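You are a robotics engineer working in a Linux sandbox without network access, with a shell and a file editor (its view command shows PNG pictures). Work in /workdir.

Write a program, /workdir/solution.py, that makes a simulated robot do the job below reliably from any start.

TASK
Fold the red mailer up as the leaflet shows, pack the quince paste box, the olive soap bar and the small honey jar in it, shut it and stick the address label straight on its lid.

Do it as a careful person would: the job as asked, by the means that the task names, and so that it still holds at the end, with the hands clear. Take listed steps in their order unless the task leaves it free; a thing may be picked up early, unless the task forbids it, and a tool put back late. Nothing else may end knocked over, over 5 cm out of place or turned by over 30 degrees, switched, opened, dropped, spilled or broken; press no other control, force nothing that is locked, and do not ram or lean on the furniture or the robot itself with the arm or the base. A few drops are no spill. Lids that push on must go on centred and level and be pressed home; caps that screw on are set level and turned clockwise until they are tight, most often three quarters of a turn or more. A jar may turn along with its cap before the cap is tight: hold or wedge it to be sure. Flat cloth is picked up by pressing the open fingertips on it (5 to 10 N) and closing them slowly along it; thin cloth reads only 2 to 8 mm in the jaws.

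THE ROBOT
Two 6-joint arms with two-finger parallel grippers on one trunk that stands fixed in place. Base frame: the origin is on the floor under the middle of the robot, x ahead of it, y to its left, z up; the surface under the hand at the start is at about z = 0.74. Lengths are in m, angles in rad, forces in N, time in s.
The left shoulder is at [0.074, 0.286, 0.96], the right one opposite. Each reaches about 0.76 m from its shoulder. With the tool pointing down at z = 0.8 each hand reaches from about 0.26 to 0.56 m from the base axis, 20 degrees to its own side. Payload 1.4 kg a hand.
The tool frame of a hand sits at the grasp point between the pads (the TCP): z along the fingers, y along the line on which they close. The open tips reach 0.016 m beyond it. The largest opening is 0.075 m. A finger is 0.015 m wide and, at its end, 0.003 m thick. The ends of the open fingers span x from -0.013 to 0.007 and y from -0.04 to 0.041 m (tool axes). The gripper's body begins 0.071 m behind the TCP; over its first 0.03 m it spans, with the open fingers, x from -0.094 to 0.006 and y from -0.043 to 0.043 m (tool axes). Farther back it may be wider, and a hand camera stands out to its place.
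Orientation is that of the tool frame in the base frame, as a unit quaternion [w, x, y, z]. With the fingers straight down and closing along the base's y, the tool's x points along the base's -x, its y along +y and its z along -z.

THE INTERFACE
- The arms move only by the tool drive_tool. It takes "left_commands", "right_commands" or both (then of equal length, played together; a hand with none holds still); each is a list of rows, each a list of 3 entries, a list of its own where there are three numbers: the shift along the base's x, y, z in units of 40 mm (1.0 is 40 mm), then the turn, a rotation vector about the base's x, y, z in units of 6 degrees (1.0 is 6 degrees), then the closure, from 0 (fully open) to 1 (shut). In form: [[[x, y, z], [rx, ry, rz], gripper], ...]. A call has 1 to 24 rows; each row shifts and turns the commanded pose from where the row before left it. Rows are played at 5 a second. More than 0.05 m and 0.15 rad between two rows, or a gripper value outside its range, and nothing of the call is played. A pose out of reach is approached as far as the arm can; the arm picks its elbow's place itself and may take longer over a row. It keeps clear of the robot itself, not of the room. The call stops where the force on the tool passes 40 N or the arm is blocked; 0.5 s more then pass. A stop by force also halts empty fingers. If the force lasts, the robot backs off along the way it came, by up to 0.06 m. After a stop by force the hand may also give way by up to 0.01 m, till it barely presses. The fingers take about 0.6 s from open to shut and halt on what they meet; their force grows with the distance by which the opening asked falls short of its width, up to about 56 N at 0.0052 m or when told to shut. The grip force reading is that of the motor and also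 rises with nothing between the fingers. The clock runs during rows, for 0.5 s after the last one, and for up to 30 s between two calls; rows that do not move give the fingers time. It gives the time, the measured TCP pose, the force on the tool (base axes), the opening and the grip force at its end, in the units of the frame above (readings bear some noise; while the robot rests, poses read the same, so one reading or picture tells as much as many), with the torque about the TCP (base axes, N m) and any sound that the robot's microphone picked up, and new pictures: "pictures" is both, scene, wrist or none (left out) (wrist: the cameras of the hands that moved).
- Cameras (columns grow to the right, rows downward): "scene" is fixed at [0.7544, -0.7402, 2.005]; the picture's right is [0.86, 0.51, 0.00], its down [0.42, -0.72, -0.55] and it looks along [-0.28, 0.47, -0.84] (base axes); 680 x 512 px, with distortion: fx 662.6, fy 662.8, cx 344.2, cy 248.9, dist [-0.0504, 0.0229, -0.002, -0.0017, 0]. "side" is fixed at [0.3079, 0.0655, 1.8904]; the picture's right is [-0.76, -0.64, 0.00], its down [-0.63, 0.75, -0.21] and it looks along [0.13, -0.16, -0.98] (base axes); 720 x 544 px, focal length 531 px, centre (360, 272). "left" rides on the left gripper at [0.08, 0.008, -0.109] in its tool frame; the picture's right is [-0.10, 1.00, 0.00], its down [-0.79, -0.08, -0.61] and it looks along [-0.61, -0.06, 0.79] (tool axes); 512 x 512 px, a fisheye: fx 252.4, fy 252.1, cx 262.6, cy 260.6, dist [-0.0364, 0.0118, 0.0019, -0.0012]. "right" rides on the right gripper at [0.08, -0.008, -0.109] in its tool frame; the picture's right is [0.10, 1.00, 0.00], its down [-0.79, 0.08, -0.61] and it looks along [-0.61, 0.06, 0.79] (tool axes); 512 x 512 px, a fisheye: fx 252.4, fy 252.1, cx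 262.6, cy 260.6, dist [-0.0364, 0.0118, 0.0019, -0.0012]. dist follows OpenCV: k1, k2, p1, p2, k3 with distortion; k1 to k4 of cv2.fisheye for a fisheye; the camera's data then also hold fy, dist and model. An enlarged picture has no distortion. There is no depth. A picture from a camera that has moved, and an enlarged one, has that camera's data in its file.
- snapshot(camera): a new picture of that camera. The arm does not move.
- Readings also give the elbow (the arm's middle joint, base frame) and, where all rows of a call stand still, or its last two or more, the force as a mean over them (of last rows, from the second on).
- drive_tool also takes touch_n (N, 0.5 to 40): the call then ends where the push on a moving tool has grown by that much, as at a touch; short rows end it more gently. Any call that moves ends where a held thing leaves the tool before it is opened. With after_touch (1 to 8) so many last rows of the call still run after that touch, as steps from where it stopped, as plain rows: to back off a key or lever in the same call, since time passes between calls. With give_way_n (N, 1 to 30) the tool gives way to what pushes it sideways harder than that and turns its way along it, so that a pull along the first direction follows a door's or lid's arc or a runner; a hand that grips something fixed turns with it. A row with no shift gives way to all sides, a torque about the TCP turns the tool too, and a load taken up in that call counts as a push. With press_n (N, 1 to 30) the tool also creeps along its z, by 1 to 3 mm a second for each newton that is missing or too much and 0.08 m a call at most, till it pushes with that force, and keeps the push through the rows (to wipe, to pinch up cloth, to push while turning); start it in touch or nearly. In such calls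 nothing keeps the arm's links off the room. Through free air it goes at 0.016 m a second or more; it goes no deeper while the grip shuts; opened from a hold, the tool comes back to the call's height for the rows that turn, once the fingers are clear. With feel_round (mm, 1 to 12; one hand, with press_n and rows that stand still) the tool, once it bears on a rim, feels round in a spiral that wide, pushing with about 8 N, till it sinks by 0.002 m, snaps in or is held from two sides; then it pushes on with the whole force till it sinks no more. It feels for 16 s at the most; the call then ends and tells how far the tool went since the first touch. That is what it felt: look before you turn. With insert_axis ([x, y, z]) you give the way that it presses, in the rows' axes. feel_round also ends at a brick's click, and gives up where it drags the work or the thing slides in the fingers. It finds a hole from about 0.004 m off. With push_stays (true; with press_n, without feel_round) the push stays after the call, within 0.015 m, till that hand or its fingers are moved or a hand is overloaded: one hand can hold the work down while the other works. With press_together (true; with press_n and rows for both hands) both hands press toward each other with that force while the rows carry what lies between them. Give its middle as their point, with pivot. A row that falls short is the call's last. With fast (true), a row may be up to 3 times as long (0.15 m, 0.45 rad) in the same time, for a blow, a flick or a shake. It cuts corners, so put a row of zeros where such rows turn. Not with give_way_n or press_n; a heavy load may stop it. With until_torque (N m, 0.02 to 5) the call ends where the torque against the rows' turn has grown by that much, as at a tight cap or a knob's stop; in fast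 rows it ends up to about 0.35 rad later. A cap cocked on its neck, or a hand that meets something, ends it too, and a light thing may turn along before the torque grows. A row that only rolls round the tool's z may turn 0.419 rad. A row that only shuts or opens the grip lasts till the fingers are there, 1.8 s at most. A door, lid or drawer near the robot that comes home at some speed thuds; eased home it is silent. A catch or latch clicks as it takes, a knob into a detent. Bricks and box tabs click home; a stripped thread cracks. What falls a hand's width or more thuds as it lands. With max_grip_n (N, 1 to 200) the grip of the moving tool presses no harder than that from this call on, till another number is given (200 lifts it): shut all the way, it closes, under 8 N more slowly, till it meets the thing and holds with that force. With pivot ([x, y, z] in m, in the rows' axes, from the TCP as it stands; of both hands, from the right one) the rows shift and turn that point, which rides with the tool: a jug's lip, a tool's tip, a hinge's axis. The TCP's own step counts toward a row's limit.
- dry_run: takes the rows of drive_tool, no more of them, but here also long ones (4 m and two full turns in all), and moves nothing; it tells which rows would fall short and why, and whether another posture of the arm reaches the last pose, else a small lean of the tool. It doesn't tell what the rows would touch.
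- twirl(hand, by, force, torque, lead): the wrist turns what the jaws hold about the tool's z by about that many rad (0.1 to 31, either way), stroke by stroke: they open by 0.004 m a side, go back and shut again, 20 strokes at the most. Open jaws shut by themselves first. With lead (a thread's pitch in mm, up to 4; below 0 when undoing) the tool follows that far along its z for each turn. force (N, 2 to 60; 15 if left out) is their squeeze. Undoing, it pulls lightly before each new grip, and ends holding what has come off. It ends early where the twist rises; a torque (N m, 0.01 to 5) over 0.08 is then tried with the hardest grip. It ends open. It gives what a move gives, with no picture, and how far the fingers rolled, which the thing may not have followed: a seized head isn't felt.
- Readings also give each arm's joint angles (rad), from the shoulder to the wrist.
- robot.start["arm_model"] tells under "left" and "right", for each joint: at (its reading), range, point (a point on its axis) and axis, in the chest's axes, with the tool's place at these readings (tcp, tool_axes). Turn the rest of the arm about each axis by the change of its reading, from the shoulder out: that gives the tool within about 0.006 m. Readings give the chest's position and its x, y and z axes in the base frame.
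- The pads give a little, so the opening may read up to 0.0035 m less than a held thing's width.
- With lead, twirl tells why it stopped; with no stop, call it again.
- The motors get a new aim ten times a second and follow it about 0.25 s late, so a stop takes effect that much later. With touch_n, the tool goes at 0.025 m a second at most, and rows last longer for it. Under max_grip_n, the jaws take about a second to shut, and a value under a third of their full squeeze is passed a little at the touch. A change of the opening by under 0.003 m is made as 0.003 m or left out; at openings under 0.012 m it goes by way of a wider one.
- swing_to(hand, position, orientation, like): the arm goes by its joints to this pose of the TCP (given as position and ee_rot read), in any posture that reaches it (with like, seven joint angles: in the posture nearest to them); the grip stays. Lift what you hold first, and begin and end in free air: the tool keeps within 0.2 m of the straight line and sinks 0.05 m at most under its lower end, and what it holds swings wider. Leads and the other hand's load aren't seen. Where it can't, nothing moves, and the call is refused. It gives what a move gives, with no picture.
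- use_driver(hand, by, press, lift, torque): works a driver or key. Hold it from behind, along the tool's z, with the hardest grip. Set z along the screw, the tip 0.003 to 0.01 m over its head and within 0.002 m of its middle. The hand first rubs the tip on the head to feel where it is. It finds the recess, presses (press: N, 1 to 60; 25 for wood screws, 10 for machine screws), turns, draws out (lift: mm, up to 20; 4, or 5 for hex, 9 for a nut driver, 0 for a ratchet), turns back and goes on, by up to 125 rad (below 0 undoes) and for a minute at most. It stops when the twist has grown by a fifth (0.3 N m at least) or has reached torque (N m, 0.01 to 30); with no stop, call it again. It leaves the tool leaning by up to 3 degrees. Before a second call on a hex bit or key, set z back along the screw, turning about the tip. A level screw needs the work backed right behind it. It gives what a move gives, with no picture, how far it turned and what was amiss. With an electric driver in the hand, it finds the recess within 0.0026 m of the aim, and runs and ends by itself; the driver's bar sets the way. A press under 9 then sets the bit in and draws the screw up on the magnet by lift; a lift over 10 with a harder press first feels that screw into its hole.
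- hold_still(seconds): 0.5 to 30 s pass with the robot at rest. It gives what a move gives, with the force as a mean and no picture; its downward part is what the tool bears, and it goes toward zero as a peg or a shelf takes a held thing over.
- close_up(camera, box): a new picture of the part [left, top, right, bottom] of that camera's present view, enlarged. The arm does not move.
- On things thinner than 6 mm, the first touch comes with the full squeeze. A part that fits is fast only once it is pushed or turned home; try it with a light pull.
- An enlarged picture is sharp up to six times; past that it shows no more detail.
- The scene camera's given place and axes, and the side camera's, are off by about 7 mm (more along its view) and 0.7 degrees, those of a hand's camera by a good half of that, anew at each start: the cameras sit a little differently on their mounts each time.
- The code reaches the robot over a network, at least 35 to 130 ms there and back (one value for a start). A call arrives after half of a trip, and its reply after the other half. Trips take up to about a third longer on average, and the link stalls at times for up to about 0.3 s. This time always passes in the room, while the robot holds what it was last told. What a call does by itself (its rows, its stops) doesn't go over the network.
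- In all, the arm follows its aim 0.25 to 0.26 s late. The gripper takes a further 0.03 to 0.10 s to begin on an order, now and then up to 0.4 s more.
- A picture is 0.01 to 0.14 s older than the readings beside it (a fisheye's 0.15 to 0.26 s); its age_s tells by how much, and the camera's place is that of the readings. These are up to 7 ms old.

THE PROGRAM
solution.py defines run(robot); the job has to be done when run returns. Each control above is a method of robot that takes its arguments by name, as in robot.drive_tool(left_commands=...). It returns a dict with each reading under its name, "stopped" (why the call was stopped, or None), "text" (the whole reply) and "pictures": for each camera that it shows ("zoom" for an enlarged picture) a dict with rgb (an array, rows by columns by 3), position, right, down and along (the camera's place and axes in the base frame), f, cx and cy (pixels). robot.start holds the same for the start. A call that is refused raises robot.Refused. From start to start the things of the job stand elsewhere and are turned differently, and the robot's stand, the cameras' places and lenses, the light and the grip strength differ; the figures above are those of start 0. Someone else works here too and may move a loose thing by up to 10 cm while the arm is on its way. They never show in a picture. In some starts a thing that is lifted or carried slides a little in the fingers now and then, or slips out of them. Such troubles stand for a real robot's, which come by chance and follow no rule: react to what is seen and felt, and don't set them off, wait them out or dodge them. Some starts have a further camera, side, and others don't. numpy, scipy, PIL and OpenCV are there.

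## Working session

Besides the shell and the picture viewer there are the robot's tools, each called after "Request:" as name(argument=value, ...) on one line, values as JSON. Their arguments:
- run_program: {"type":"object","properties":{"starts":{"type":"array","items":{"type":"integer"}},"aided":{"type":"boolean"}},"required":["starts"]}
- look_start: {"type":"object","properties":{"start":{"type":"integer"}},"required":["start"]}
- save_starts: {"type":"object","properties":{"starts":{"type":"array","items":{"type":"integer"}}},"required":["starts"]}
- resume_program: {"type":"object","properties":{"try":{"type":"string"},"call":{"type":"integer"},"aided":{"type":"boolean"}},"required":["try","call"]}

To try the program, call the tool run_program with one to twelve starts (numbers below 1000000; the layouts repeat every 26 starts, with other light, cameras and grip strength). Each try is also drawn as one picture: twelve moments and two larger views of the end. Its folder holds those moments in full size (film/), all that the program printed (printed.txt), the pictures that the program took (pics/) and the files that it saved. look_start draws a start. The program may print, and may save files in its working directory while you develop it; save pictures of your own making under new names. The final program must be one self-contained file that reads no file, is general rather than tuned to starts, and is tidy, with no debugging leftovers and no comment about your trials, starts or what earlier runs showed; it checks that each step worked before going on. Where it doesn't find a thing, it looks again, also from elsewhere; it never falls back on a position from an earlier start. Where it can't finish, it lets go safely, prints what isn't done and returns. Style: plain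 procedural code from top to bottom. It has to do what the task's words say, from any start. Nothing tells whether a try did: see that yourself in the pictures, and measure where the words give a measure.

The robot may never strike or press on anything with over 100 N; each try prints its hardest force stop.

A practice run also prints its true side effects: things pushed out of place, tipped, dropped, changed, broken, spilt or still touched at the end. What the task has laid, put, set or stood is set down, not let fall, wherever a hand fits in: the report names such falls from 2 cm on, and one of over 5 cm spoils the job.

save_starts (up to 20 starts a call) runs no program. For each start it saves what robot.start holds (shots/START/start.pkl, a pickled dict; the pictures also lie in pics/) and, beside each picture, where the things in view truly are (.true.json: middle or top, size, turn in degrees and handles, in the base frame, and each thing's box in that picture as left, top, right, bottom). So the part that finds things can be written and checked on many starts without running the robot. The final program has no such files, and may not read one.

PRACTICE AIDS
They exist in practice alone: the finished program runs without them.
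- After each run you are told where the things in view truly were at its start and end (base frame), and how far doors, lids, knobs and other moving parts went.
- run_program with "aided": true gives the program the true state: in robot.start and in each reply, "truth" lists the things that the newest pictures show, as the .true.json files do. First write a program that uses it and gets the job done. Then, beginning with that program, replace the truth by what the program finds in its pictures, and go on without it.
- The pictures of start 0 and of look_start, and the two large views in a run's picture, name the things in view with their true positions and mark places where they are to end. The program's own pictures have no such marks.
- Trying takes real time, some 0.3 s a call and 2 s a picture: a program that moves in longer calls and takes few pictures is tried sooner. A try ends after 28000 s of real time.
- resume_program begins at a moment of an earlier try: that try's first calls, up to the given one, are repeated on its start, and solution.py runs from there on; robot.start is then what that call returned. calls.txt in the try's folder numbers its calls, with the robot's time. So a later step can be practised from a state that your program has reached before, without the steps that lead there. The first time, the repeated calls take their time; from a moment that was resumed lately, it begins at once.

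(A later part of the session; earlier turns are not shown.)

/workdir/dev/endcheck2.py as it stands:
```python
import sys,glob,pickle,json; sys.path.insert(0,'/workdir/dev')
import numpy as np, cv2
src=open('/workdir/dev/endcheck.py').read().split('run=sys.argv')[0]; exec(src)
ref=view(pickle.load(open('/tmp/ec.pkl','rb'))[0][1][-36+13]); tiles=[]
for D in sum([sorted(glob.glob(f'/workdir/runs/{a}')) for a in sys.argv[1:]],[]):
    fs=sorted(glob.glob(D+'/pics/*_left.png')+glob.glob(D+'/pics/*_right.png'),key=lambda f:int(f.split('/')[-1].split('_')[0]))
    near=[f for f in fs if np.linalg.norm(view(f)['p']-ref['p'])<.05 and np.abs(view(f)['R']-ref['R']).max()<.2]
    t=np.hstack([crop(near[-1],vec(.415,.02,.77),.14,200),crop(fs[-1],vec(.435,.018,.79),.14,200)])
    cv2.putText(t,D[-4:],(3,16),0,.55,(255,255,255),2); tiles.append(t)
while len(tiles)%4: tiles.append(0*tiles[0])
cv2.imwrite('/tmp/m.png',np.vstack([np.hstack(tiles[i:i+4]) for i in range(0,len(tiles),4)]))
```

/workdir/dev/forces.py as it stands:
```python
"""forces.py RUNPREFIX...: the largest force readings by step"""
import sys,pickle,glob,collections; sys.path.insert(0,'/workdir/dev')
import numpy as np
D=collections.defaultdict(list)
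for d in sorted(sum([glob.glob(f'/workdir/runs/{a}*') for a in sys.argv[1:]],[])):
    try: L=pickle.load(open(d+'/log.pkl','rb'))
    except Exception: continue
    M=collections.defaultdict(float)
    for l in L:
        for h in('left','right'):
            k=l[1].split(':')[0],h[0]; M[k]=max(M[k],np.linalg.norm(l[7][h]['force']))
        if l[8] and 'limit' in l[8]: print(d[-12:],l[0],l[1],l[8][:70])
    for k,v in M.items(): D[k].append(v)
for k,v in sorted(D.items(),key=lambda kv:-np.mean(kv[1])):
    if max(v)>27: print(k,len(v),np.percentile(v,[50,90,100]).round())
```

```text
truly, at the start (base frame, m): red mailer middle [0.453, -0.154, 0.741], turned 24.0 degrees; quince paste box middle [0.344, 0.191, 0.749], turned 38.0 degrees; red mailer inside top [0.452, -0.15, 0.743], turned 24.0 degrees; olive soap bar middle [0.383, 0.371, 0.749], turned -172.0 degrees; small honey jar middle [0.367, -0.42, 0.759], turned -92.0 degrees; address label middle [0.514, -0.346, 0.815], turned -90.0 degrees; red mailer left wall top middle [0.302, -0.22, 0.741], turned to 0.0 degrees (shut 90.0, open 0.0); red mailer left inner wall middle [0.271, -0.233, 0.741], turned to -0.0 degrees (shut 90.0, open 0.0); red mailer left outer wall middle [0.334, -0.206, 0.741], turned to -0.0 degrees (shut 90.0, open 0.0); red mailer tuck flap middle [0.344, 0.096, 0.741], turned to -0.0 degrees (shut 90.0, open 0.0); red mailer left lid wing middle [0.278, -0.028, 0.741], turned to 0.0 degrees (shut 90.0, open 0.0); red mailer left front ear middle [0.378, -0.287, 0.741], turned to -0.0 degrees (shut 90.0, open 0.0); red mailer lid middle [0.379, 0.015, 0.741], turned to -0.0 degrees (shut 90.0, open 0.0); red mailer left back ear middle [0.304, -0.119, 0.741], turned to 0.0 degrees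 (shut 90.0, open 0.0); red mailer front wall middle [0.49, -0.239, 0.741], turned to 0.0 degrees (shut 90.0, open 0.0); red mailer back wall middle [0.416, -0.068, 0.741], turned to -0.0 degrees (shut 90.0, open 0.0)
truly, at the end (base frame, m): red mailer middle [0.43, 0.017, 0.741], turned -90.0 degrees; quince paste box middle [0.434, 0.061, 0.752], turned -2.0 degrees; red mailer inside top [0.434, 0.017, 0.743], turned -90.0 degrees; olive soap bar middle [0.412, -0.01, 0.752], turned 90.0 degrees; address label middle [0.431, 0.017, 0.804], turned -89.0 degrees; red mailer left wall top middle [0.429, 0.112, 0.804], turned to 94.1 degrees (shut 90.0, open 0.0); red mailer left front ear middle [0.395, 0.112, 0.772], turned to 89.8 degrees (shut 90.0, open 0.0); red mailer left outer wall middle [0.429, 0.116, 0.773], turned to 89.6 degrees (shut 90.0, open 0.0); red mailer left lid wing middle [0.43, 0.104, 0.779], turned to 89.0 degrees (shut 90.0, open 0.0); red mailer left inner wall middle [0.429, 0.108, 0.773], turned to 85.2 degrees (shut 90.0, open 0.0); red mailer right wall top middle [0.43, -0.078, 0.804], turned to 92.8 degrees (shut 90.0, open 0.0); red mailer left back ear middle [0.463, 0.112, 0.771], turned to 89.6 degrees (shut 90.0, open 0.0); red mailer right front ear middle [0.396, -0.078, 0.772], turned to 89.5 degrees (shut 90.0, open 0.0); label feeder middle [0.555, -0.346, 0.777], turned -90.0 degrees; red mailer right outer wall middle [0.43, -0.082, 0.773], turned to 89.6 degrees (shut 90.0, open 0.0); red mailer right inner wall middle [0.43, -0.074, 0.773], turned to 86.6 degrees (shut 90.0, open 0.0)
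truly, parts that move: red mailer left wall top turns from 90 (shut) to 0 (open) degrees: 0 at the start, -1.3 to 99.2 on the way, 94.1 at the end; red mailer left inner wall turns from 90 (shut) to 0 (open) degrees: -0 at the start, -0 to 110.1 on the way, 85.2 at the end; red mailer left outer wall turns from 90 (shut) to 0 (open) degrees: -0 at the start, -0.1 to 90.4 on the way, 89.6 at the end; red mailer tuck flap turns from 90 (shut) to 0 (open) degrees: -0 at the start, -0 to 113 on the way, 88.1 at the end; red mailer left lid wing turns from 90 (shut) to 0 (open) degrees: 0 at the start, -1.5 to 129.6 on the way, 89 at the end; red mailer left front ear turns from 90 (shut) to 0 (open) degrees: -0 at the start, -78.2 to 169.1 on the way, 89.8 at the end; red mailer lid turns from 90 (shut) to 0 (open) degrees: -0 at the start, -20.2 to 91.5 on the way, 91.5 at the end; red mailer left back ear turns from 90 (shut) to 0 (open) degrees: 0 at the start, -78 to 148.7 on the way, 89.6 at the end
The mailer is folded, packed, shut and labelled.

start 5256: the program ran to its end; ended at 1463 s after 888 calls; force stops 0; side effects: none; picture: runs/134_start5256/film.png
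truly, at the start (base frame, m): red mailer middle [0.485, -0.035, 0.741], turned -39.0 degrees; quince paste box middle [0.537, 0.337, 0.749], turned 136.0 degrees; red mailer inside top [0.487, -0.031, 0.743], turned -39.0 degrees; olive soap bar middle [0.407, 0.228, 0.749], turned -79.0 degrees; small honey jar middle [0.456, -0.478, 0.759], turned -63.0 degrees; address label middle [0.647, -0.505, 0.815], turned -54.0 degrees; red mailer left inner wall middle [0.331, 0.092, 0.741], turned to 0.0 degrees (shut 90.0, open 0.0); red mailer left wall top middle [0.357, 0.07, 0.741], turned to 0.0 degrees (shut 90.0, open 0.0); red mailer front wall middle [0.426, -0.106, 0.741], turned to 0.0 degrees (shut 90.0, open 0.0); red mailer left outer wall middle [0.384, 0.048, 0.741], turned to 0.0 degrees (shut 90.0, open 0.0); red mailer left back ear middle [0.448, 0.114, 0.741], turned to 0.0 degrees (shut 90.0, open 0.0); red mailer left front ear middle [0.332, -0.028, 0.741], turned to -0.0 degrees (shut 90.0, open 0.0); red mailer right front ear middle [0.521, -0.183, 0.741], turned to -0.0 degrees (shut 90.0, open 0.0); red mailer left lid wing middle [0.517, 0.179, 0.741], turned to 0.0 degrees (shut 90.0, open 0.0); red mailer right outer wall middle [0.585, -0.117, 0.741], turned to 0.0 degrees (shut 90.0, open 0.0); red mailer back wall middle [0.544, 0.037, 0.741], turned to -0.0 degrees (shut 90.0, open 0.0)
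truly, at the end (base frame, m): red mailer middle [0.428, 0.015, 0.741], turned -58.0 degrees; quince paste box middle [0.408, 0.054, 0.752], turned -148.0 degrees; red mailer inside top [0.431, 0.017, 0.743], turned -58.0 degrees; olive soap bar middle [0.424, -0.016, 0.752], turned -58.0 degrees; small honey jar middle [0.481, 0.002, 0.762], turned -7.0 degrees; address label middle [0.425, 0.011, 0.804], turned -57.0 degrees; red mailer left wall top middle [0.377, 0.095, 0.804], turned to 94.1 degrees (shut 90.0, open 0.0); red mailer left back ear middle [0.405, 0.113, 0.771], turned to 89.6 degrees (shut 90.0, open 0.0); red mailer left outer wall middle [0.375, 0.098, 0.773], turned to 89.6 degrees (shut 90.0, open 0.0); red mailer left lid wing middle [0.382, 0.089, 0.779], turned to 89.0 degrees (shut 90.0, open 0.0); red mailer left inner wall middle [0.379, 0.092, 0.773], turned to 85.3 degrees (shut 90.0, open 0.0); red mailer left front ear middle [0.348, 0.077, 0.772], turned to 89.7 degrees (shut 90.0, open 0.0); red mailer right front ear middle [0.449, -0.084, 0.772], turned to 89.5 degrees (shut 90.0, open 0.0); red mailer right wall top middle [0.478, -0.066, 0.805], turned to 90.4 degrees (shut 90.0, open 0.0); red mailer right outer wall middle [0.48, -0.068, 0.773], turned to 89.6 degrees (shut 90.0, open 0.0); red mailer right lid wing middle [0.475, -0.059, 0.779], turned to 89.0 degrees (shut 90.0, open 0.0)
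truly, parts that move: red mailer left inner wall turns from 90 (shut) to 0 (open) degrees: 0 at the start, 0 to 109.9 on the way, 85.3 at the end; red mailer left wall top turns from 90 (shut) to 0 (open) degrees: 0 at the start, -1.4 to 99.3 on the way, 94.1 at the end; red mailer front wall turns from 90 (shut) to 0 (open) degrees: 0 at the start, 0 to 160.5 on the way, 89.4 at the end; red mailer left outer wall turns from 90 (shut) to 0 (open) degrees: 0 at the start, -0.8 to 90.4 on the way, 89.6 at the end; red mailer left back ear turns from 90 (shut) to 0 (open) degrees: 0 at the start, -77.5 to 149.2 on the way, 89.6 at the end; red mailer left front ear turns from 90 (shut) to 0 (open) degrees: -0 at the start, -76.5 to 168.2 on the way, 89.7 at the end; red mailer right front ear turns from 90 (shut) to 0 (open) degrees: -0 at the start, -71.1 to 162.3 on the way, 89.5 at the end; red mailer left lid wing turns from 90 (shut) to 0 (open) degrees: 0 at the start, -1.6 to 130.2 on the way, 89 at the end
The mailer is folded, packed, shut and labelled.

start 5257: the program ran to its end; ended at 1528 s after 924 calls; force stops 0; side effects: none; picture: runs/134_start5257/film.png
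truly, at the start (base frame, m): red mailer middle [0.432, -0.016, 0.741], turned -96.0 degrees; quince paste box middle [0.474, 0.32, 0.749], turned -131.0 degrees; red mailer inside top [0.436, -0.016, 0.743], turned -96.0 degrees; olive soap bar middle [0.338, 0.244, 0.749], turned 144.0 degrees; small honey jar middle [0.331, -0.386, 0.759], turned 123.0 degrees; address label middle [0.41, -0.524, 0.815], turned -121.0 degrees; red mailer left front ear middle [0.354, 0.115, 0.741], turned to -0.0 degrees (shut 90.0, open 0.0); red mailer front wall middle [0.34, -0.007, 0.741], turned to 0.0 degrees (shut 90.0, open 0.0); red mailer left outer wall middle [0.446, 0.113, 0.741], turned to 0.0 degrees (shut 90.0, open 0.0); red mailer left wall top middle [0.449, 0.148, 0.741], turned to 0.0 degrees (shut 90.0, open 0.0); red mailer left inner wall middle [0.453, 0.182, 0.741], turned to 0.0 degrees (shut 90.0, open 0.0); red mailer right front ear middle [0.329, -0.128, 0.741], turned to -0.0 degrees (shut 90.0, open 0.0); red mailer right outer wall middle [0.419, -0.145, 0.741], turned to 0.0 degrees (shut 90.0, open 0.0); red mailer right wall top middle [0.416, -0.18, 0.741], turned to 0.0 degrees (shut 90.0, open 0.0); red mailer right inner wall middle [0.412, -0.214, 0.741], turned to 0.0 degrees (shut 90.0, open 0.0); red mailer left back ear middle [0.536, 0.096, 0.741], turned to 0.0 degrees (shut 90.0, open 0.0)
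truly, at the end (base frame, m): red mailer middle [0.435, 0.017, 0.741], turned -91.0 degrees; quince paste box middle [0.435, 0.06, 0.752], turned 179.0 degrees; red mailer inside top [0.439, 0.017, 0.743], turned -91.0 degrees; olive soap bar middle [0.416, -0.008, 0.752], turned 89.0 degrees; small honey jar middle [0.468, -0.026, 0.762], turned 169.0 degrees; address label middle [0.429, 0.017, 0.804], turned -92.0 degrees; red mailer left wall top middle [0.438, 0.112, 0.804], turned to 94.1 degrees (shut 90.0, open 0.0); red mailer left front ear middle [0.403, 0.112, 0.772], turned to 89.7 degrees (shut 90.0, open 0.0); red mailer left outer wall middle [0.438, 0.115, 0.773], turned to 89.6 degrees (shut 90.0, open 0.0); red mailer left lid wing middle [0.438, 0.104, 0.779], turned to 89.0 degrees (shut 90.0, open 0.0); red mailer left inner wall middle [0.438, 0.108, 0.773], turned to 85.2 degrees (shut 90.0, open 0.0); red mailer right wall top middle [0.433, -0.078, 0.804], turned to 91.9 degrees (shut 90.0, open 0.0); red mailer left back ear middle [0.471, 0.111, 0.771], turned to 89.6 degrees (shut 90.0, open 0.0); red mailer right front ear middle [0.399, -0.078, 0.772], turned to 89.7 degrees (shut 90.0, open 0.0); red mailer right outer wall middle [0.433, -0.082, 0.773], turned to 89.6 degrees (shut 90.0, open 0.0); red mailer right inner wall middle [0.433, -0.075, 0.773], turned to 87.5 degrees (shut 90.0, open 0.0)
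truly, parts that move: red mailer left front ear turns from 90 (shut) to 0 (open) degrees: -0 at the start, -77 to 168.7 on the way, 89.7 at the end; red mailer front wall turns from 90 (shut) to 0 (open) degrees: 0 at the start, 0 to 160.6 on the way, 89.4 at the end; red mailer left outer wall turns from 90 (shut) to 0 (open) degrees: 0 at the start, -0.1 to 90.4 on the way, 89.6 at the end; red mailer left wall top turns from 90 (shut) to 0 (open) degrees: 0 at the start, -1.4 to 99.3 on the way, 94.1 at the end; red mailer left inner wall turns from 90 (shut) to 0 (open) degrees: 0 at the start, 0 to 109.2 on the way, 85.2 at the end; red mailer right front ear turns from 90 (shut) to 0 (open) degrees: -0 at the start, -72.7 to 166.9 on the way, 89.7 at the end; red mailer right outer wall turns from 90 (shut) to 0 (open) degrees: 0 at the start, 0 to 90.5 on the way, 89.6 at the end; red mailer right wall top turns from 90 (shut) to 0 (open) degrees: 0 at the start, -1.5 to 99.2 on the way, 91.9 at the end
The mailer is folded, packed, shut and labelled.

start 5258: the program ran to its end; ended at 1503 s after 920 calls; force stops 1, the hardest at 40 N; side effects: none; picture: runs/134_start5258/film.png
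truly, at the start (base frame, m): red mailer middle [0.38, -0.051, 0.741], turned -84.0 degrees; quince paste box middle [0.555, 0.309, 0.749], turned 170.0 degrees; red mailer inside top [0.384, -0.051, 0.743], turned -84.0 degrees; olive soap bar middle [0.338, 0.341, 0.749], turned 68.0 degrees; small honey jar middle [0.404, -0.472, 0.759], turned -104.0 degrees; address label middle [0.532, -0.446, 0.815], turned -114.0 degrees; red mailer left front ear middle [0.276, 0.062, 0.741], turned to -0.0 degrees (shut 90.0, open 0.0); red mailer right front ear middle [0.301, -0.182, 0.741], turned to -0.0 degrees (shut 90.0, open 0.0); red mailer right wall top middle [0.397, -0.215, 0.741], turned to 0.0 degrees (shut 90.0, open 0.0); red mailer right outer wall middle [0.393, -0.18, 0.741], turned to 0.0 degrees (shut 90.0, open 0.0); red mailer right inner wall middle [0.4, -0.249, 0.741], turned to 0.0 degrees (shut 90.0, open 0.0); red mailer left wall top middle [0.363, 0.113, 0.741], turned to 0.0 degrees (shut 90.0, open 0.0); red mailer left outer wall middle [0.367, 0.078, 0.741], turned to 0.0 degrees (shut 90.0, open 0.0); red mailer left inner wall middle [0.36, 0.147, 0.741], turned to 0.0 degrees (shut 90.0, open 0.0); red mailer front wall middle [0.288, -0.06, 0.741], turned to 0.0 degrees (shut 90.0, open 0.0); red mailer right back ear middle [0.484, -0.163, 0.741], turned to 0.0 degrees (shut 90.0, open 0.0)
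truly, at the end (base frame, m): red mailer middle [0.43, 0.017, 0.741], turned -91.0 degrees; quince paste box middle [0.432, 0.061, 0.752], turned 179.0 degrees; red mailer inside top [0.434, 0.017, 0.743], turned -91.0 degrees; olive soap bar middle [0.412, -0.007, 0.752], turned -91.0 degrees; small honey jar middle [0.46, -0.025, 0.762], turned -80.0 degrees; address label middle [0.432, 0.013, 0.804], turned -91.0 degrees; red mailer left wall top middle [0.432, 0.112, 0.804], turned to 94.1 degrees (shut 90.0, open 0.0); red mailer left front ear middle [0.397, 0.112, 0.772], turned to 89.5 degrees (shut 90.0, open 0.0); red mailer left outer wall middle [0.432, 0.115, 0.773], turned to 89.6 degrees (shut 90.0, open 0.0); red mailer left lid wing middle [0.432, 0.104, 0.779], turned to 89.0 degrees (shut 90.0, open 0.0); red mailer left inner wall middle [0.432, 0.108, 0.773], turned to 85.2 degrees (shut 90.0, open 0.0); red mailer right wall top middle [0.428, -0.079, 0.805], turned to 89.8 degrees (shut 90.0, open 0.0); red mailer left back ear middle [0.465, 0.111, 0.771], turned to 89.6 degrees (shut 90.0, open 0.0); red mailer right front ear middle [0.394, -0.078, 0.772], turned to 89.5 degrees (shut 90.0, open 0.0); red mailer right outer wall middle [0.428, -0.082, 0.773], turned to 89.6 degrees (shut 90.0, open 0.0); red mailer right inner wall middle [0.428, -0.075, 0.774], turned to 89.6 degrees (shut 90.0, open 0.0)
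truly, parts that move: red mailer left front ear turns from 90 (shut) to 0 (open) degrees: -0 at the start, -70.4 to 162.3 on the way, 89.5 at the end; red mailer right front ear turns from 90 (shut) to 0 (open) degrees: -0 at the start, -62.9 to 158 on the way, 89.5 at the end; red mailer right wall top turns from 90 (shut) to 0 (open) degrees: 0 at the start, -0.6 to 99.5 on the way, 89.8 at the end; red mailer right outer wall turns from 90 (shut) to 0 (open) degrees: 0 at the start, 0 to 90.4 on the way, 89.6 at the end; red mailer right inner wall turns from 90 (shut) to 0 (open) degrees: 0 at the start, 0 to 109.7 on the way, 89.6 at the end; red mailer left wall top turns from 90 (shut) to 0 (open) degrees: 0 at the start, -1.3 to 99.4 on the way, 94.1 at the end; red mailer left outer wall turns from 90 (shut) to 0 (open) degrees: 0 at the start, -0.1 to 90.4 on the way, 89.6 at the end; red mailer left inner wall turns from 90 (shut) to 0 (open) degrees: 0 at the start, -0.2 to 110.2 on the way, 85.2 at the end
The mailer is folded, packed, shut and labelled.
```

```bash
cd /workdir; python3 dev/inside2.py 134; ls /tmp/ec.pkl || python3 dev/endcheck.py 119 36; python3 dev/endcheck2.py '134_start*'; sed -n '/^def lock_side/,$p' src/e_fold.py; python3 dev/forces.py 134 | tail -20
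```

```text
12 [('5244', ' --- Q-- QS- QSJ'), ('5247', ' Q-- Q-- Q-- QS- QSJ')]
0 [(0.0, '5244')] [(1.03, '5242'), (1.03, '5247'), (1.03, '5251'), (1.04, '5251')]
1 [(0.0, '5256'), (0.0, '5257'), (0.0, '5258')] [(0.96, '5243'), (0.96, '5243'), (0.96, '5251'), (0.97, '5242')]
2 [(0.0, '5257'), (0.0, '5258'), (0.0, '5258')] [(0.83, '5257'), (0.86, '5251'), (0.91, '5243'), (0.94, '5244')]
/tmp/ec.pkl
def lock_side(hand):
    """Pinches the foot of the double wall a little tighter each time, so that the tabs find their slots, and presses it home."""
    def on_top(z, opening, press=0):
        return way_point(at_side(hand, 93, 0, z), mirrored(hand, 0, 28), closure(opening), -press * Z, corner(28))

    def work(path, rest=1):
        paths = {hand: path, OTHER[hand]: [on_base(OTHER[hand], 5, 9)]}
        try:
            follow(paths, speed=0.05, rest=rest)
        except Balked:
            follow(paths, speed=0.03, rest=rest)

    work([fork(hand, 68, z, 34, 28, 4, (0, -press)) for z, press in ((36, 0), (17, 0), (10, 0), (5, 0), (5, 3), (5, 8))], 2)
    approach = [fork(hand, 70, 5, 32, 28, 4)]
    for _ in range(3):
        work(approach + [fork(hand, 86, 5, 16, 28, -2)])
        for opening in 12, 11.4, 10.9, 10.4, 9.9, 9.4, 0:
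            work([way_point(grip=closure(opening))], 3)
            if width(hand) < 0.006:
                raise Balked('the side wall is not in the fingers')
            work([way_point(grip=closure(16))])
        work([fork(hand, 87, 20, 15, 28, 0), on_top(30, 26), on_top(85, 26), on_top(80, 0)], 3)
        work([on_top(67, 0), on_top(67, 0, 20)], 3)
        if S['clicks']:
            break
        approach = [on_top(67, 0), on_top(85, 0), on_top(85, 30), on_top(20, 30)]
    follow({hand: [on_top(67, 0), on_top(110, 0)]}, speed=0.1, rest=0)
    travel(hand, at_side(hand, 200, -25, 130), mirrored(hand, 0, 20, 10))


def locked(hand):
    """Whether the wall's tabs were heard to click, and the wall is seen to stand."""
    if hand not in S['locked'] and S['clicks'] and angle(hand + ' outer') > 80:
        S['locked'].append(hand)
        S['clicks'] = 0
        for name in 'front', 'back', *ears(hand):
            S['mailer'][SLOT[name]] = 90
    return hand in S['locked']


def fold_side(hand):
    outer = angle(hand + ' outer')
    if outer < 8 and angle(hand + ' top') + angle(hand + ' inner') < 7:
        return bend_inner_wall(hand)
    if not S['locked']:
        carry('ears')
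    hold_base(OTHER[hand])
    if outer < 20:
        look_at_ears(hand)
        persist(f'the {hand} ears do not stay in', lambda: ears_in(hand), fold_ears, hand, creases=ears(hand))
        hold_base(OTHER[hand])
    if not S['locked'] and outer < 8:
        seat_back_ear(hand)
    S['clicks'] = 0
    roll_side(hand)
    lock_side(hand)
    let_go_of_base()
    observe({hand + ' outer': 90, hand + ' top': 92, hand + ' inner': 88})
```

View /tmp/m.png

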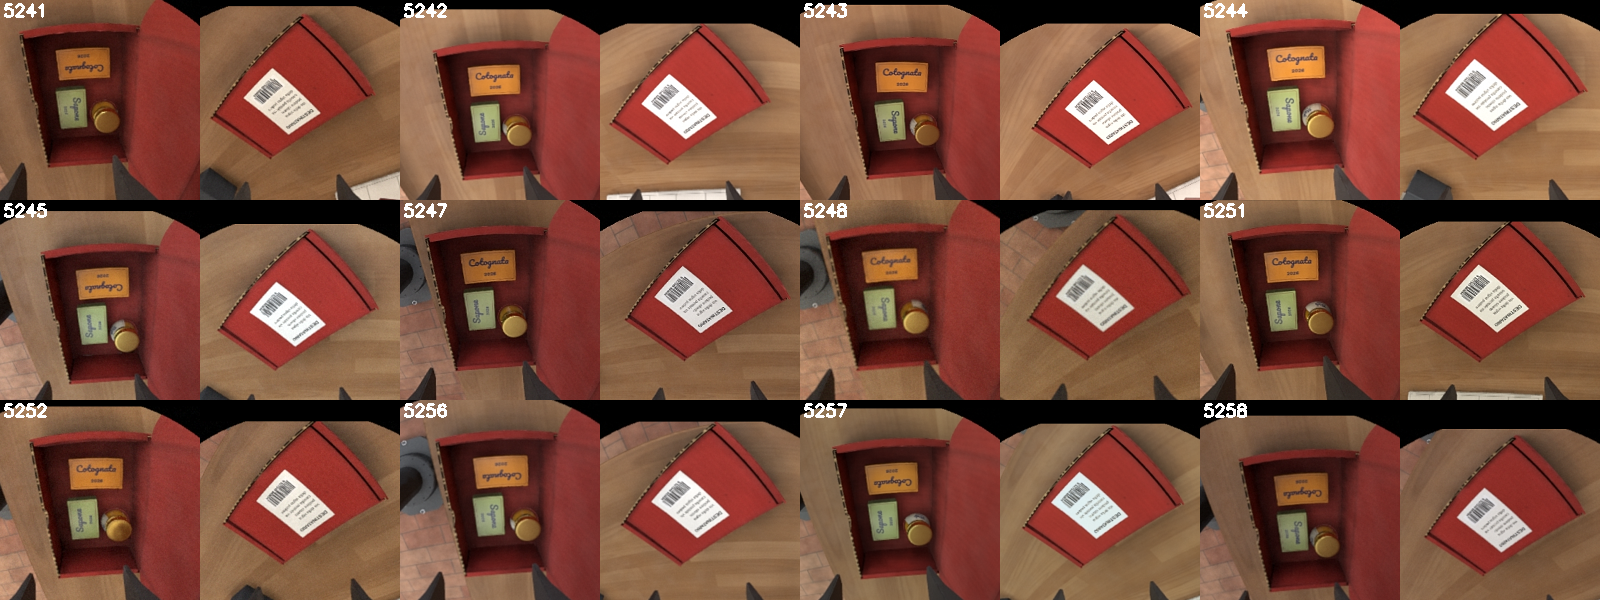

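```bash
cd /workdir; cat dev/calls.py; for s in 5244 5247 5251 5258; do echo == $s; cat runs/134_start$s/printed.txt | tail -3 | cut -c1-200; grep -n swing_to runs/134_start$s/calls.txt | cut -c1-90; done; head -c 600 runs/134_start5244/calls.txt; ls runs/134_start5244
```

```text
import sys
L=[l.split() for l in open(f'/workdir/runs/{sys.argv[1]}/calls.txt')]; t=0; out=[]
for l in L:
    n,tt,k=int(l[0]),float(l[1]),l[3]
    if int(sys.argv[2])<=n<=int(sys.argv[3]):
        out.append(f'[{n}:S@{tt:.0f}]' if k=='snapshot' else f'[{n}:swing]' if k=='swing_to' else f'{tt-t:.1f}')
    t=tt
print(' '.join(out))
== 5244
The mailer is folded, packed, shut and labelled.
503:503 817.3 s swing_to
504:504 818.1 s swing_to
508:508 825.1 s swing_to
509:509 825.8 s swing_to
512:512 829.2 s swing_to
513:513 829.9 s swing_to
580:580 943.2 s swing_to
581:581 944.0 s swing_to
583:583 946.7 s swing_to
584:584 947.5 s swing_to
588:588 954.2 s swing_to
589:589 955.0 s swing_to
592:592 957.7 s swing_to
593:593 958.5 s swing_to
654:654 1055.5 s swing_to
655:655 1056.2 s swing_to
== 5247
The mailer is folded, packed, shut and labelled.
246:246 375.1 s swing_to
247:247 375.8 s swing_to
266:266 402.7 s swing_to
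267:267 403.4 s swing_to
515:515 825.4 s swing_to
516:516 826.2 s swing_to
520:520 832.9 s swing_to
521:521 833.7 s swing_to
524:524 836.8 s swing_to
525:525 837.6 s swing_to
582:582 925.8 s swing_to
583:583 926.5 s swing_to
587:587 933.1 s swing_to
588:588 933.9 s swing_to
683:683 1080.7 s swing_to
684:684 1081.4 s swing_to
730:730 1148.7 s swing_to
731:731 1149.5 s swing_to
853:853 1348.5 s swing_to
854:854 1349.2 s swing_to
== 5251
The mailer is folded, packed, shut and labelled.
449:449 745.1 s swing_to
450:450 745.9 s swing_to
462:462 767.2 s swing_to
463:463 768.0 s swing_to
508:508 842.9 s swing_to
509:509 843.7 s swing_to
513:513 849.6 s swing_to
514:514 850.4 s swing_to
516:516 854.1 s swing_to
517:517 854.9 s swing_to
528:528 870.4 s swing_to
529:529 871.7 s swing_to
== 5258
The mailer is folded, packed, shut and labelled.
350:350 552.2 s swing_to
351:351 553.0 s swing_to
503:503 803.8 s swing_to
504:504 804.6 s swing_to
509:509 812.1 s swing_to
510:510 812.9 s swing_to
520:520 825.7 s swing_to
521:521 826.4 s swing_to
567:567 903.1 s swing_to
568:568 903.9 s swing_to
572:572 909.8 s swing_to
573:573 910.6 s swing_to
576:576 915.0 s swing_to
577:577 915.7 s swing_to
773:773 1252.3 s swing_to
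774:774 1253.0 s swing_to
1 2.6 s drive_tool
2 2.7 s snapshot
3 6.7 s drive_tool
4 7.8 s hold_still
5 7.8 s snapshot
6 10.1 s drive_tool
7 11.2 s hold_still
8 11.2 s snapshot
9 13.9 s drive_tool
10 15.0 s hold_still
11 15.0 s snapshot
12 19.8 s drive_tool
13 20.8 s hold_still
14 20.8 s snapshot
15 24.2 s drive_tool
16 25.2 s hold_still
17 25.3 s snapshot
18 30.0 s drive_tool
19 31.0 s hold_still
20 31.1 s snapshot
21 33.4 s drive_tool
22 34.4 s hold_still
23 34.5 s snapshot
24 38.0 s drive_tool
25 39.0 s hold_still
26 39.1 s snapshot
27 44.6 s drive_tool
28 45.8 s drive_tool
29 46.8 s hold_still
30 46.8 s snapshot
31 5calls.txt
film
film.png
pics
printed.txt
solution.py
```

```bash
cd /workdir; cat dev/mt.py; python3 dev/calls.py 134_start5244 635 700; python3 dev/calls.py 134_start5247 660 790; python3 dev/calls.py 134_start5247 835 865;  python3 dev/calls.py 134_start5251 440 470;  python3 dev/calls.py 134_start5258 340 360;python3 dev/calls.py 134_start5258 760 790; ls runs/134_start5244/pics | grep png | awk -F_ '$1>630 && $1<720' | tr '\n' ' ';  echo; ls runs/134_start5247/pics | grep png | awk -F_ '$1>660 && $1<830' | tr '\n' ' '
```

```text
import sys,glob
from PIL import Image
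fs=[f for a in sys.argv[2:] for f in sorted(glob.glob('/workdir/runs/'+a+'.png'))]; n=min(4,len(fs)); s=int(sys.argv[1])
im=Image.new('RGB',(n*s,(len(fs)+n-1)//n*s))
for i,f in enumerate(fs): im.paste(Image.open(f).convert('RGB').resize((s,s),Image.LANCZOS),((i%n)*s,(i//n)*s))
im.save('/tmp/m.png'); print([f.split('/')[-1] for f in fs])
[635:S@1027] 1.1 [637:S@1028] 2.8 3.4 1.1 [641:S@1036] 2.7 1.0 [644:S@1040] 1.3 0.9 1.0 1.0 1.3 3.8 1.3 1.4 3.2 [654:swing] [655:swing] 1.4 1.2 1.1 1.6 1.3 1.2 0.8 0.9 2.6 1.0 [666:S@1069] 1.1 [668:S@1070] 3.8 3.8 1.8 1.1 [673:S@1081] 1.7 2.4 1.0 1.1 [678:S@1087] 2.2 4.2 1.1 [682:S@1095] 2.3 1.8 1.1 [686:S@1100] 2.5 1.0 [689:S@1104] 1.4 1.0 [692:S@1106] 2.0 1.1 [695:S@1109] 1.3 0.9 1.0 0.9 1.4
1.1 [661:S@1047] 2.4 3.2 1.8 1.0 1.1 [667:S@1056] 3.4 2.4 1.0 [671:S@1063] 2.7 1.0 [674:S@1067] 1.2 1.0 1.0 0.9 1.4 4.0 1.3 2.1 [683:swing] [684:swing] 1.4 2.9 1.3 1.2 0.7 1.0 2.6 1.0 [693:S@1094] 1.1 [695:S@1095] 3.4 3.2 1.8 1.0 [700:S@1104] 2.1 2.4 1.0 [704:S@1110] 2.7 4.2 1.1 [708:S@1118] 2.8 1.7 1.1 [712:S@1124] 2.8 1.0 [715:S@1128] 1.4 1.1 [718:S@1130] 2.7 1.1 [721:S@1134] 1.3 1.0 1.0 1.1 1.6 4.0 1.3 2.9 [730:swing] [731:swing] 1.4 2.7 1.4 1.2 0.7 1.0 2.6 1.0 [740:S@1162] 1.1 [742:S@1163] 3.5 3.2 1.8 1.0 [747:S@1172] 2.1 2.4 1.1 [751:S@1178] 2.6 4.1 1.1 [755:S@1186] 2.7 1.8 1.1 [759:S@1191] 2.7 1.0 [762:S@1195] 1.4 1.1 [765:S@1198] 2.7 1.0 1.1 [769:S@1202] 1.2 1.0 1.1 0.9 1.6 3.7 1.4 1.6 5.4 1.4 1.6 0.9 1.0 1.0 2.1 1.2 1.2 2.7 3.5 1.0 [790:S@1238]
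2.7 2.4 1.0 [838:S@1314] 2.1 5.4 1.4 1.7 5.4 3.6 2.9 1.8 2.3 1.0 1.1 [850:S@1343] 2.2 2.4 [853:swing] [854:swing] 1.6 2.6 2.6 1.0 [859:S@1357] 1.1 [861:S@1358] 2.4 2.9 2.8 2.6
1.3 1.9 2.2 3.0 1.6 1.2 2.7 1.8 1.5 [449:swing] [450:swing] 1.2 1.7 6.2 1.2 1.6 1.2 1.5 1.3 1.6 1.2 1.8 [462:swing] [463:swing] 1.0 1.6 1.6 1.2 3.4 2.4 2.0
2.4 1.8 1.4 1.0 0.9 2.2 1.4 2.6 1.4 2.3 [350:swing] [351:swing] 0.7 2.4 1.0 2.6 1.1 [357:S@561] 1.1 [359:S@562] 2.2
2.4 1.7 2.2 1.1 [764:S@1231] 2.4 3.9 1.4 1.8 5.4 1.8 1.4 2.4 [773:swing] [774:swing] 1.6 3.0 3.8 1.9 5.4 1.2 2.3 1.1 [783:S@1273] 1.1 [785:S@1275] 2.6 2.6 1.5 1.6 3.6
672_left.png 674_right.png 692_left.png 694_right.png 698_left.png 701_left.png 
668_left.png 670_right.png 686_left.png 688_right.png 693_left.png 696_left.png 716_left.png 718_right.png 724_left.png 728_left.png 732_left.png 751_left.png 753_right.png 758_left.png 762_left.png 766_left.png 771_left.png 774_left.png 777_left.png 780_left.png 799_left.png 801_right.png 806_left.png 810_left.png 815_left.png 819_left.png 822_left.png 825_left.png 829_left.png 
```

```bash
cd /workdir; ls runs/134_start5244/pics | grep png | awk -F_ '$1>695 && $1<770' | tr '\n' ' '; python3 dev/mt.py 300 '134_start5244/pics/701_left' '134_start5244/pics/72[0-9]_left' '134_start5244/pics/74[0-9]_left' '134_start5247/pics/73[2]_left' '134_start5247/pics/751_left' '134_start5247/pics/77[1-7]_left' '134_start5247/pics/799_left' '134_start5247/pics/82[2-5]_left'
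```

```text
698_left.png 701_left.png 724_left.png 726_right.png 731_left.png 736_left.png 740_left.png 744_left.png 747_left.png 750_left.png 753_left.png ['701_left.png', '724_left.png', '740_left.png', '744_left.png', '747_left.png', '732_left.png', '751_left.png', '771_left.png', '774_left.png', '777_left.png', '799_left.png', '822_left.png', '825_left.png']
```

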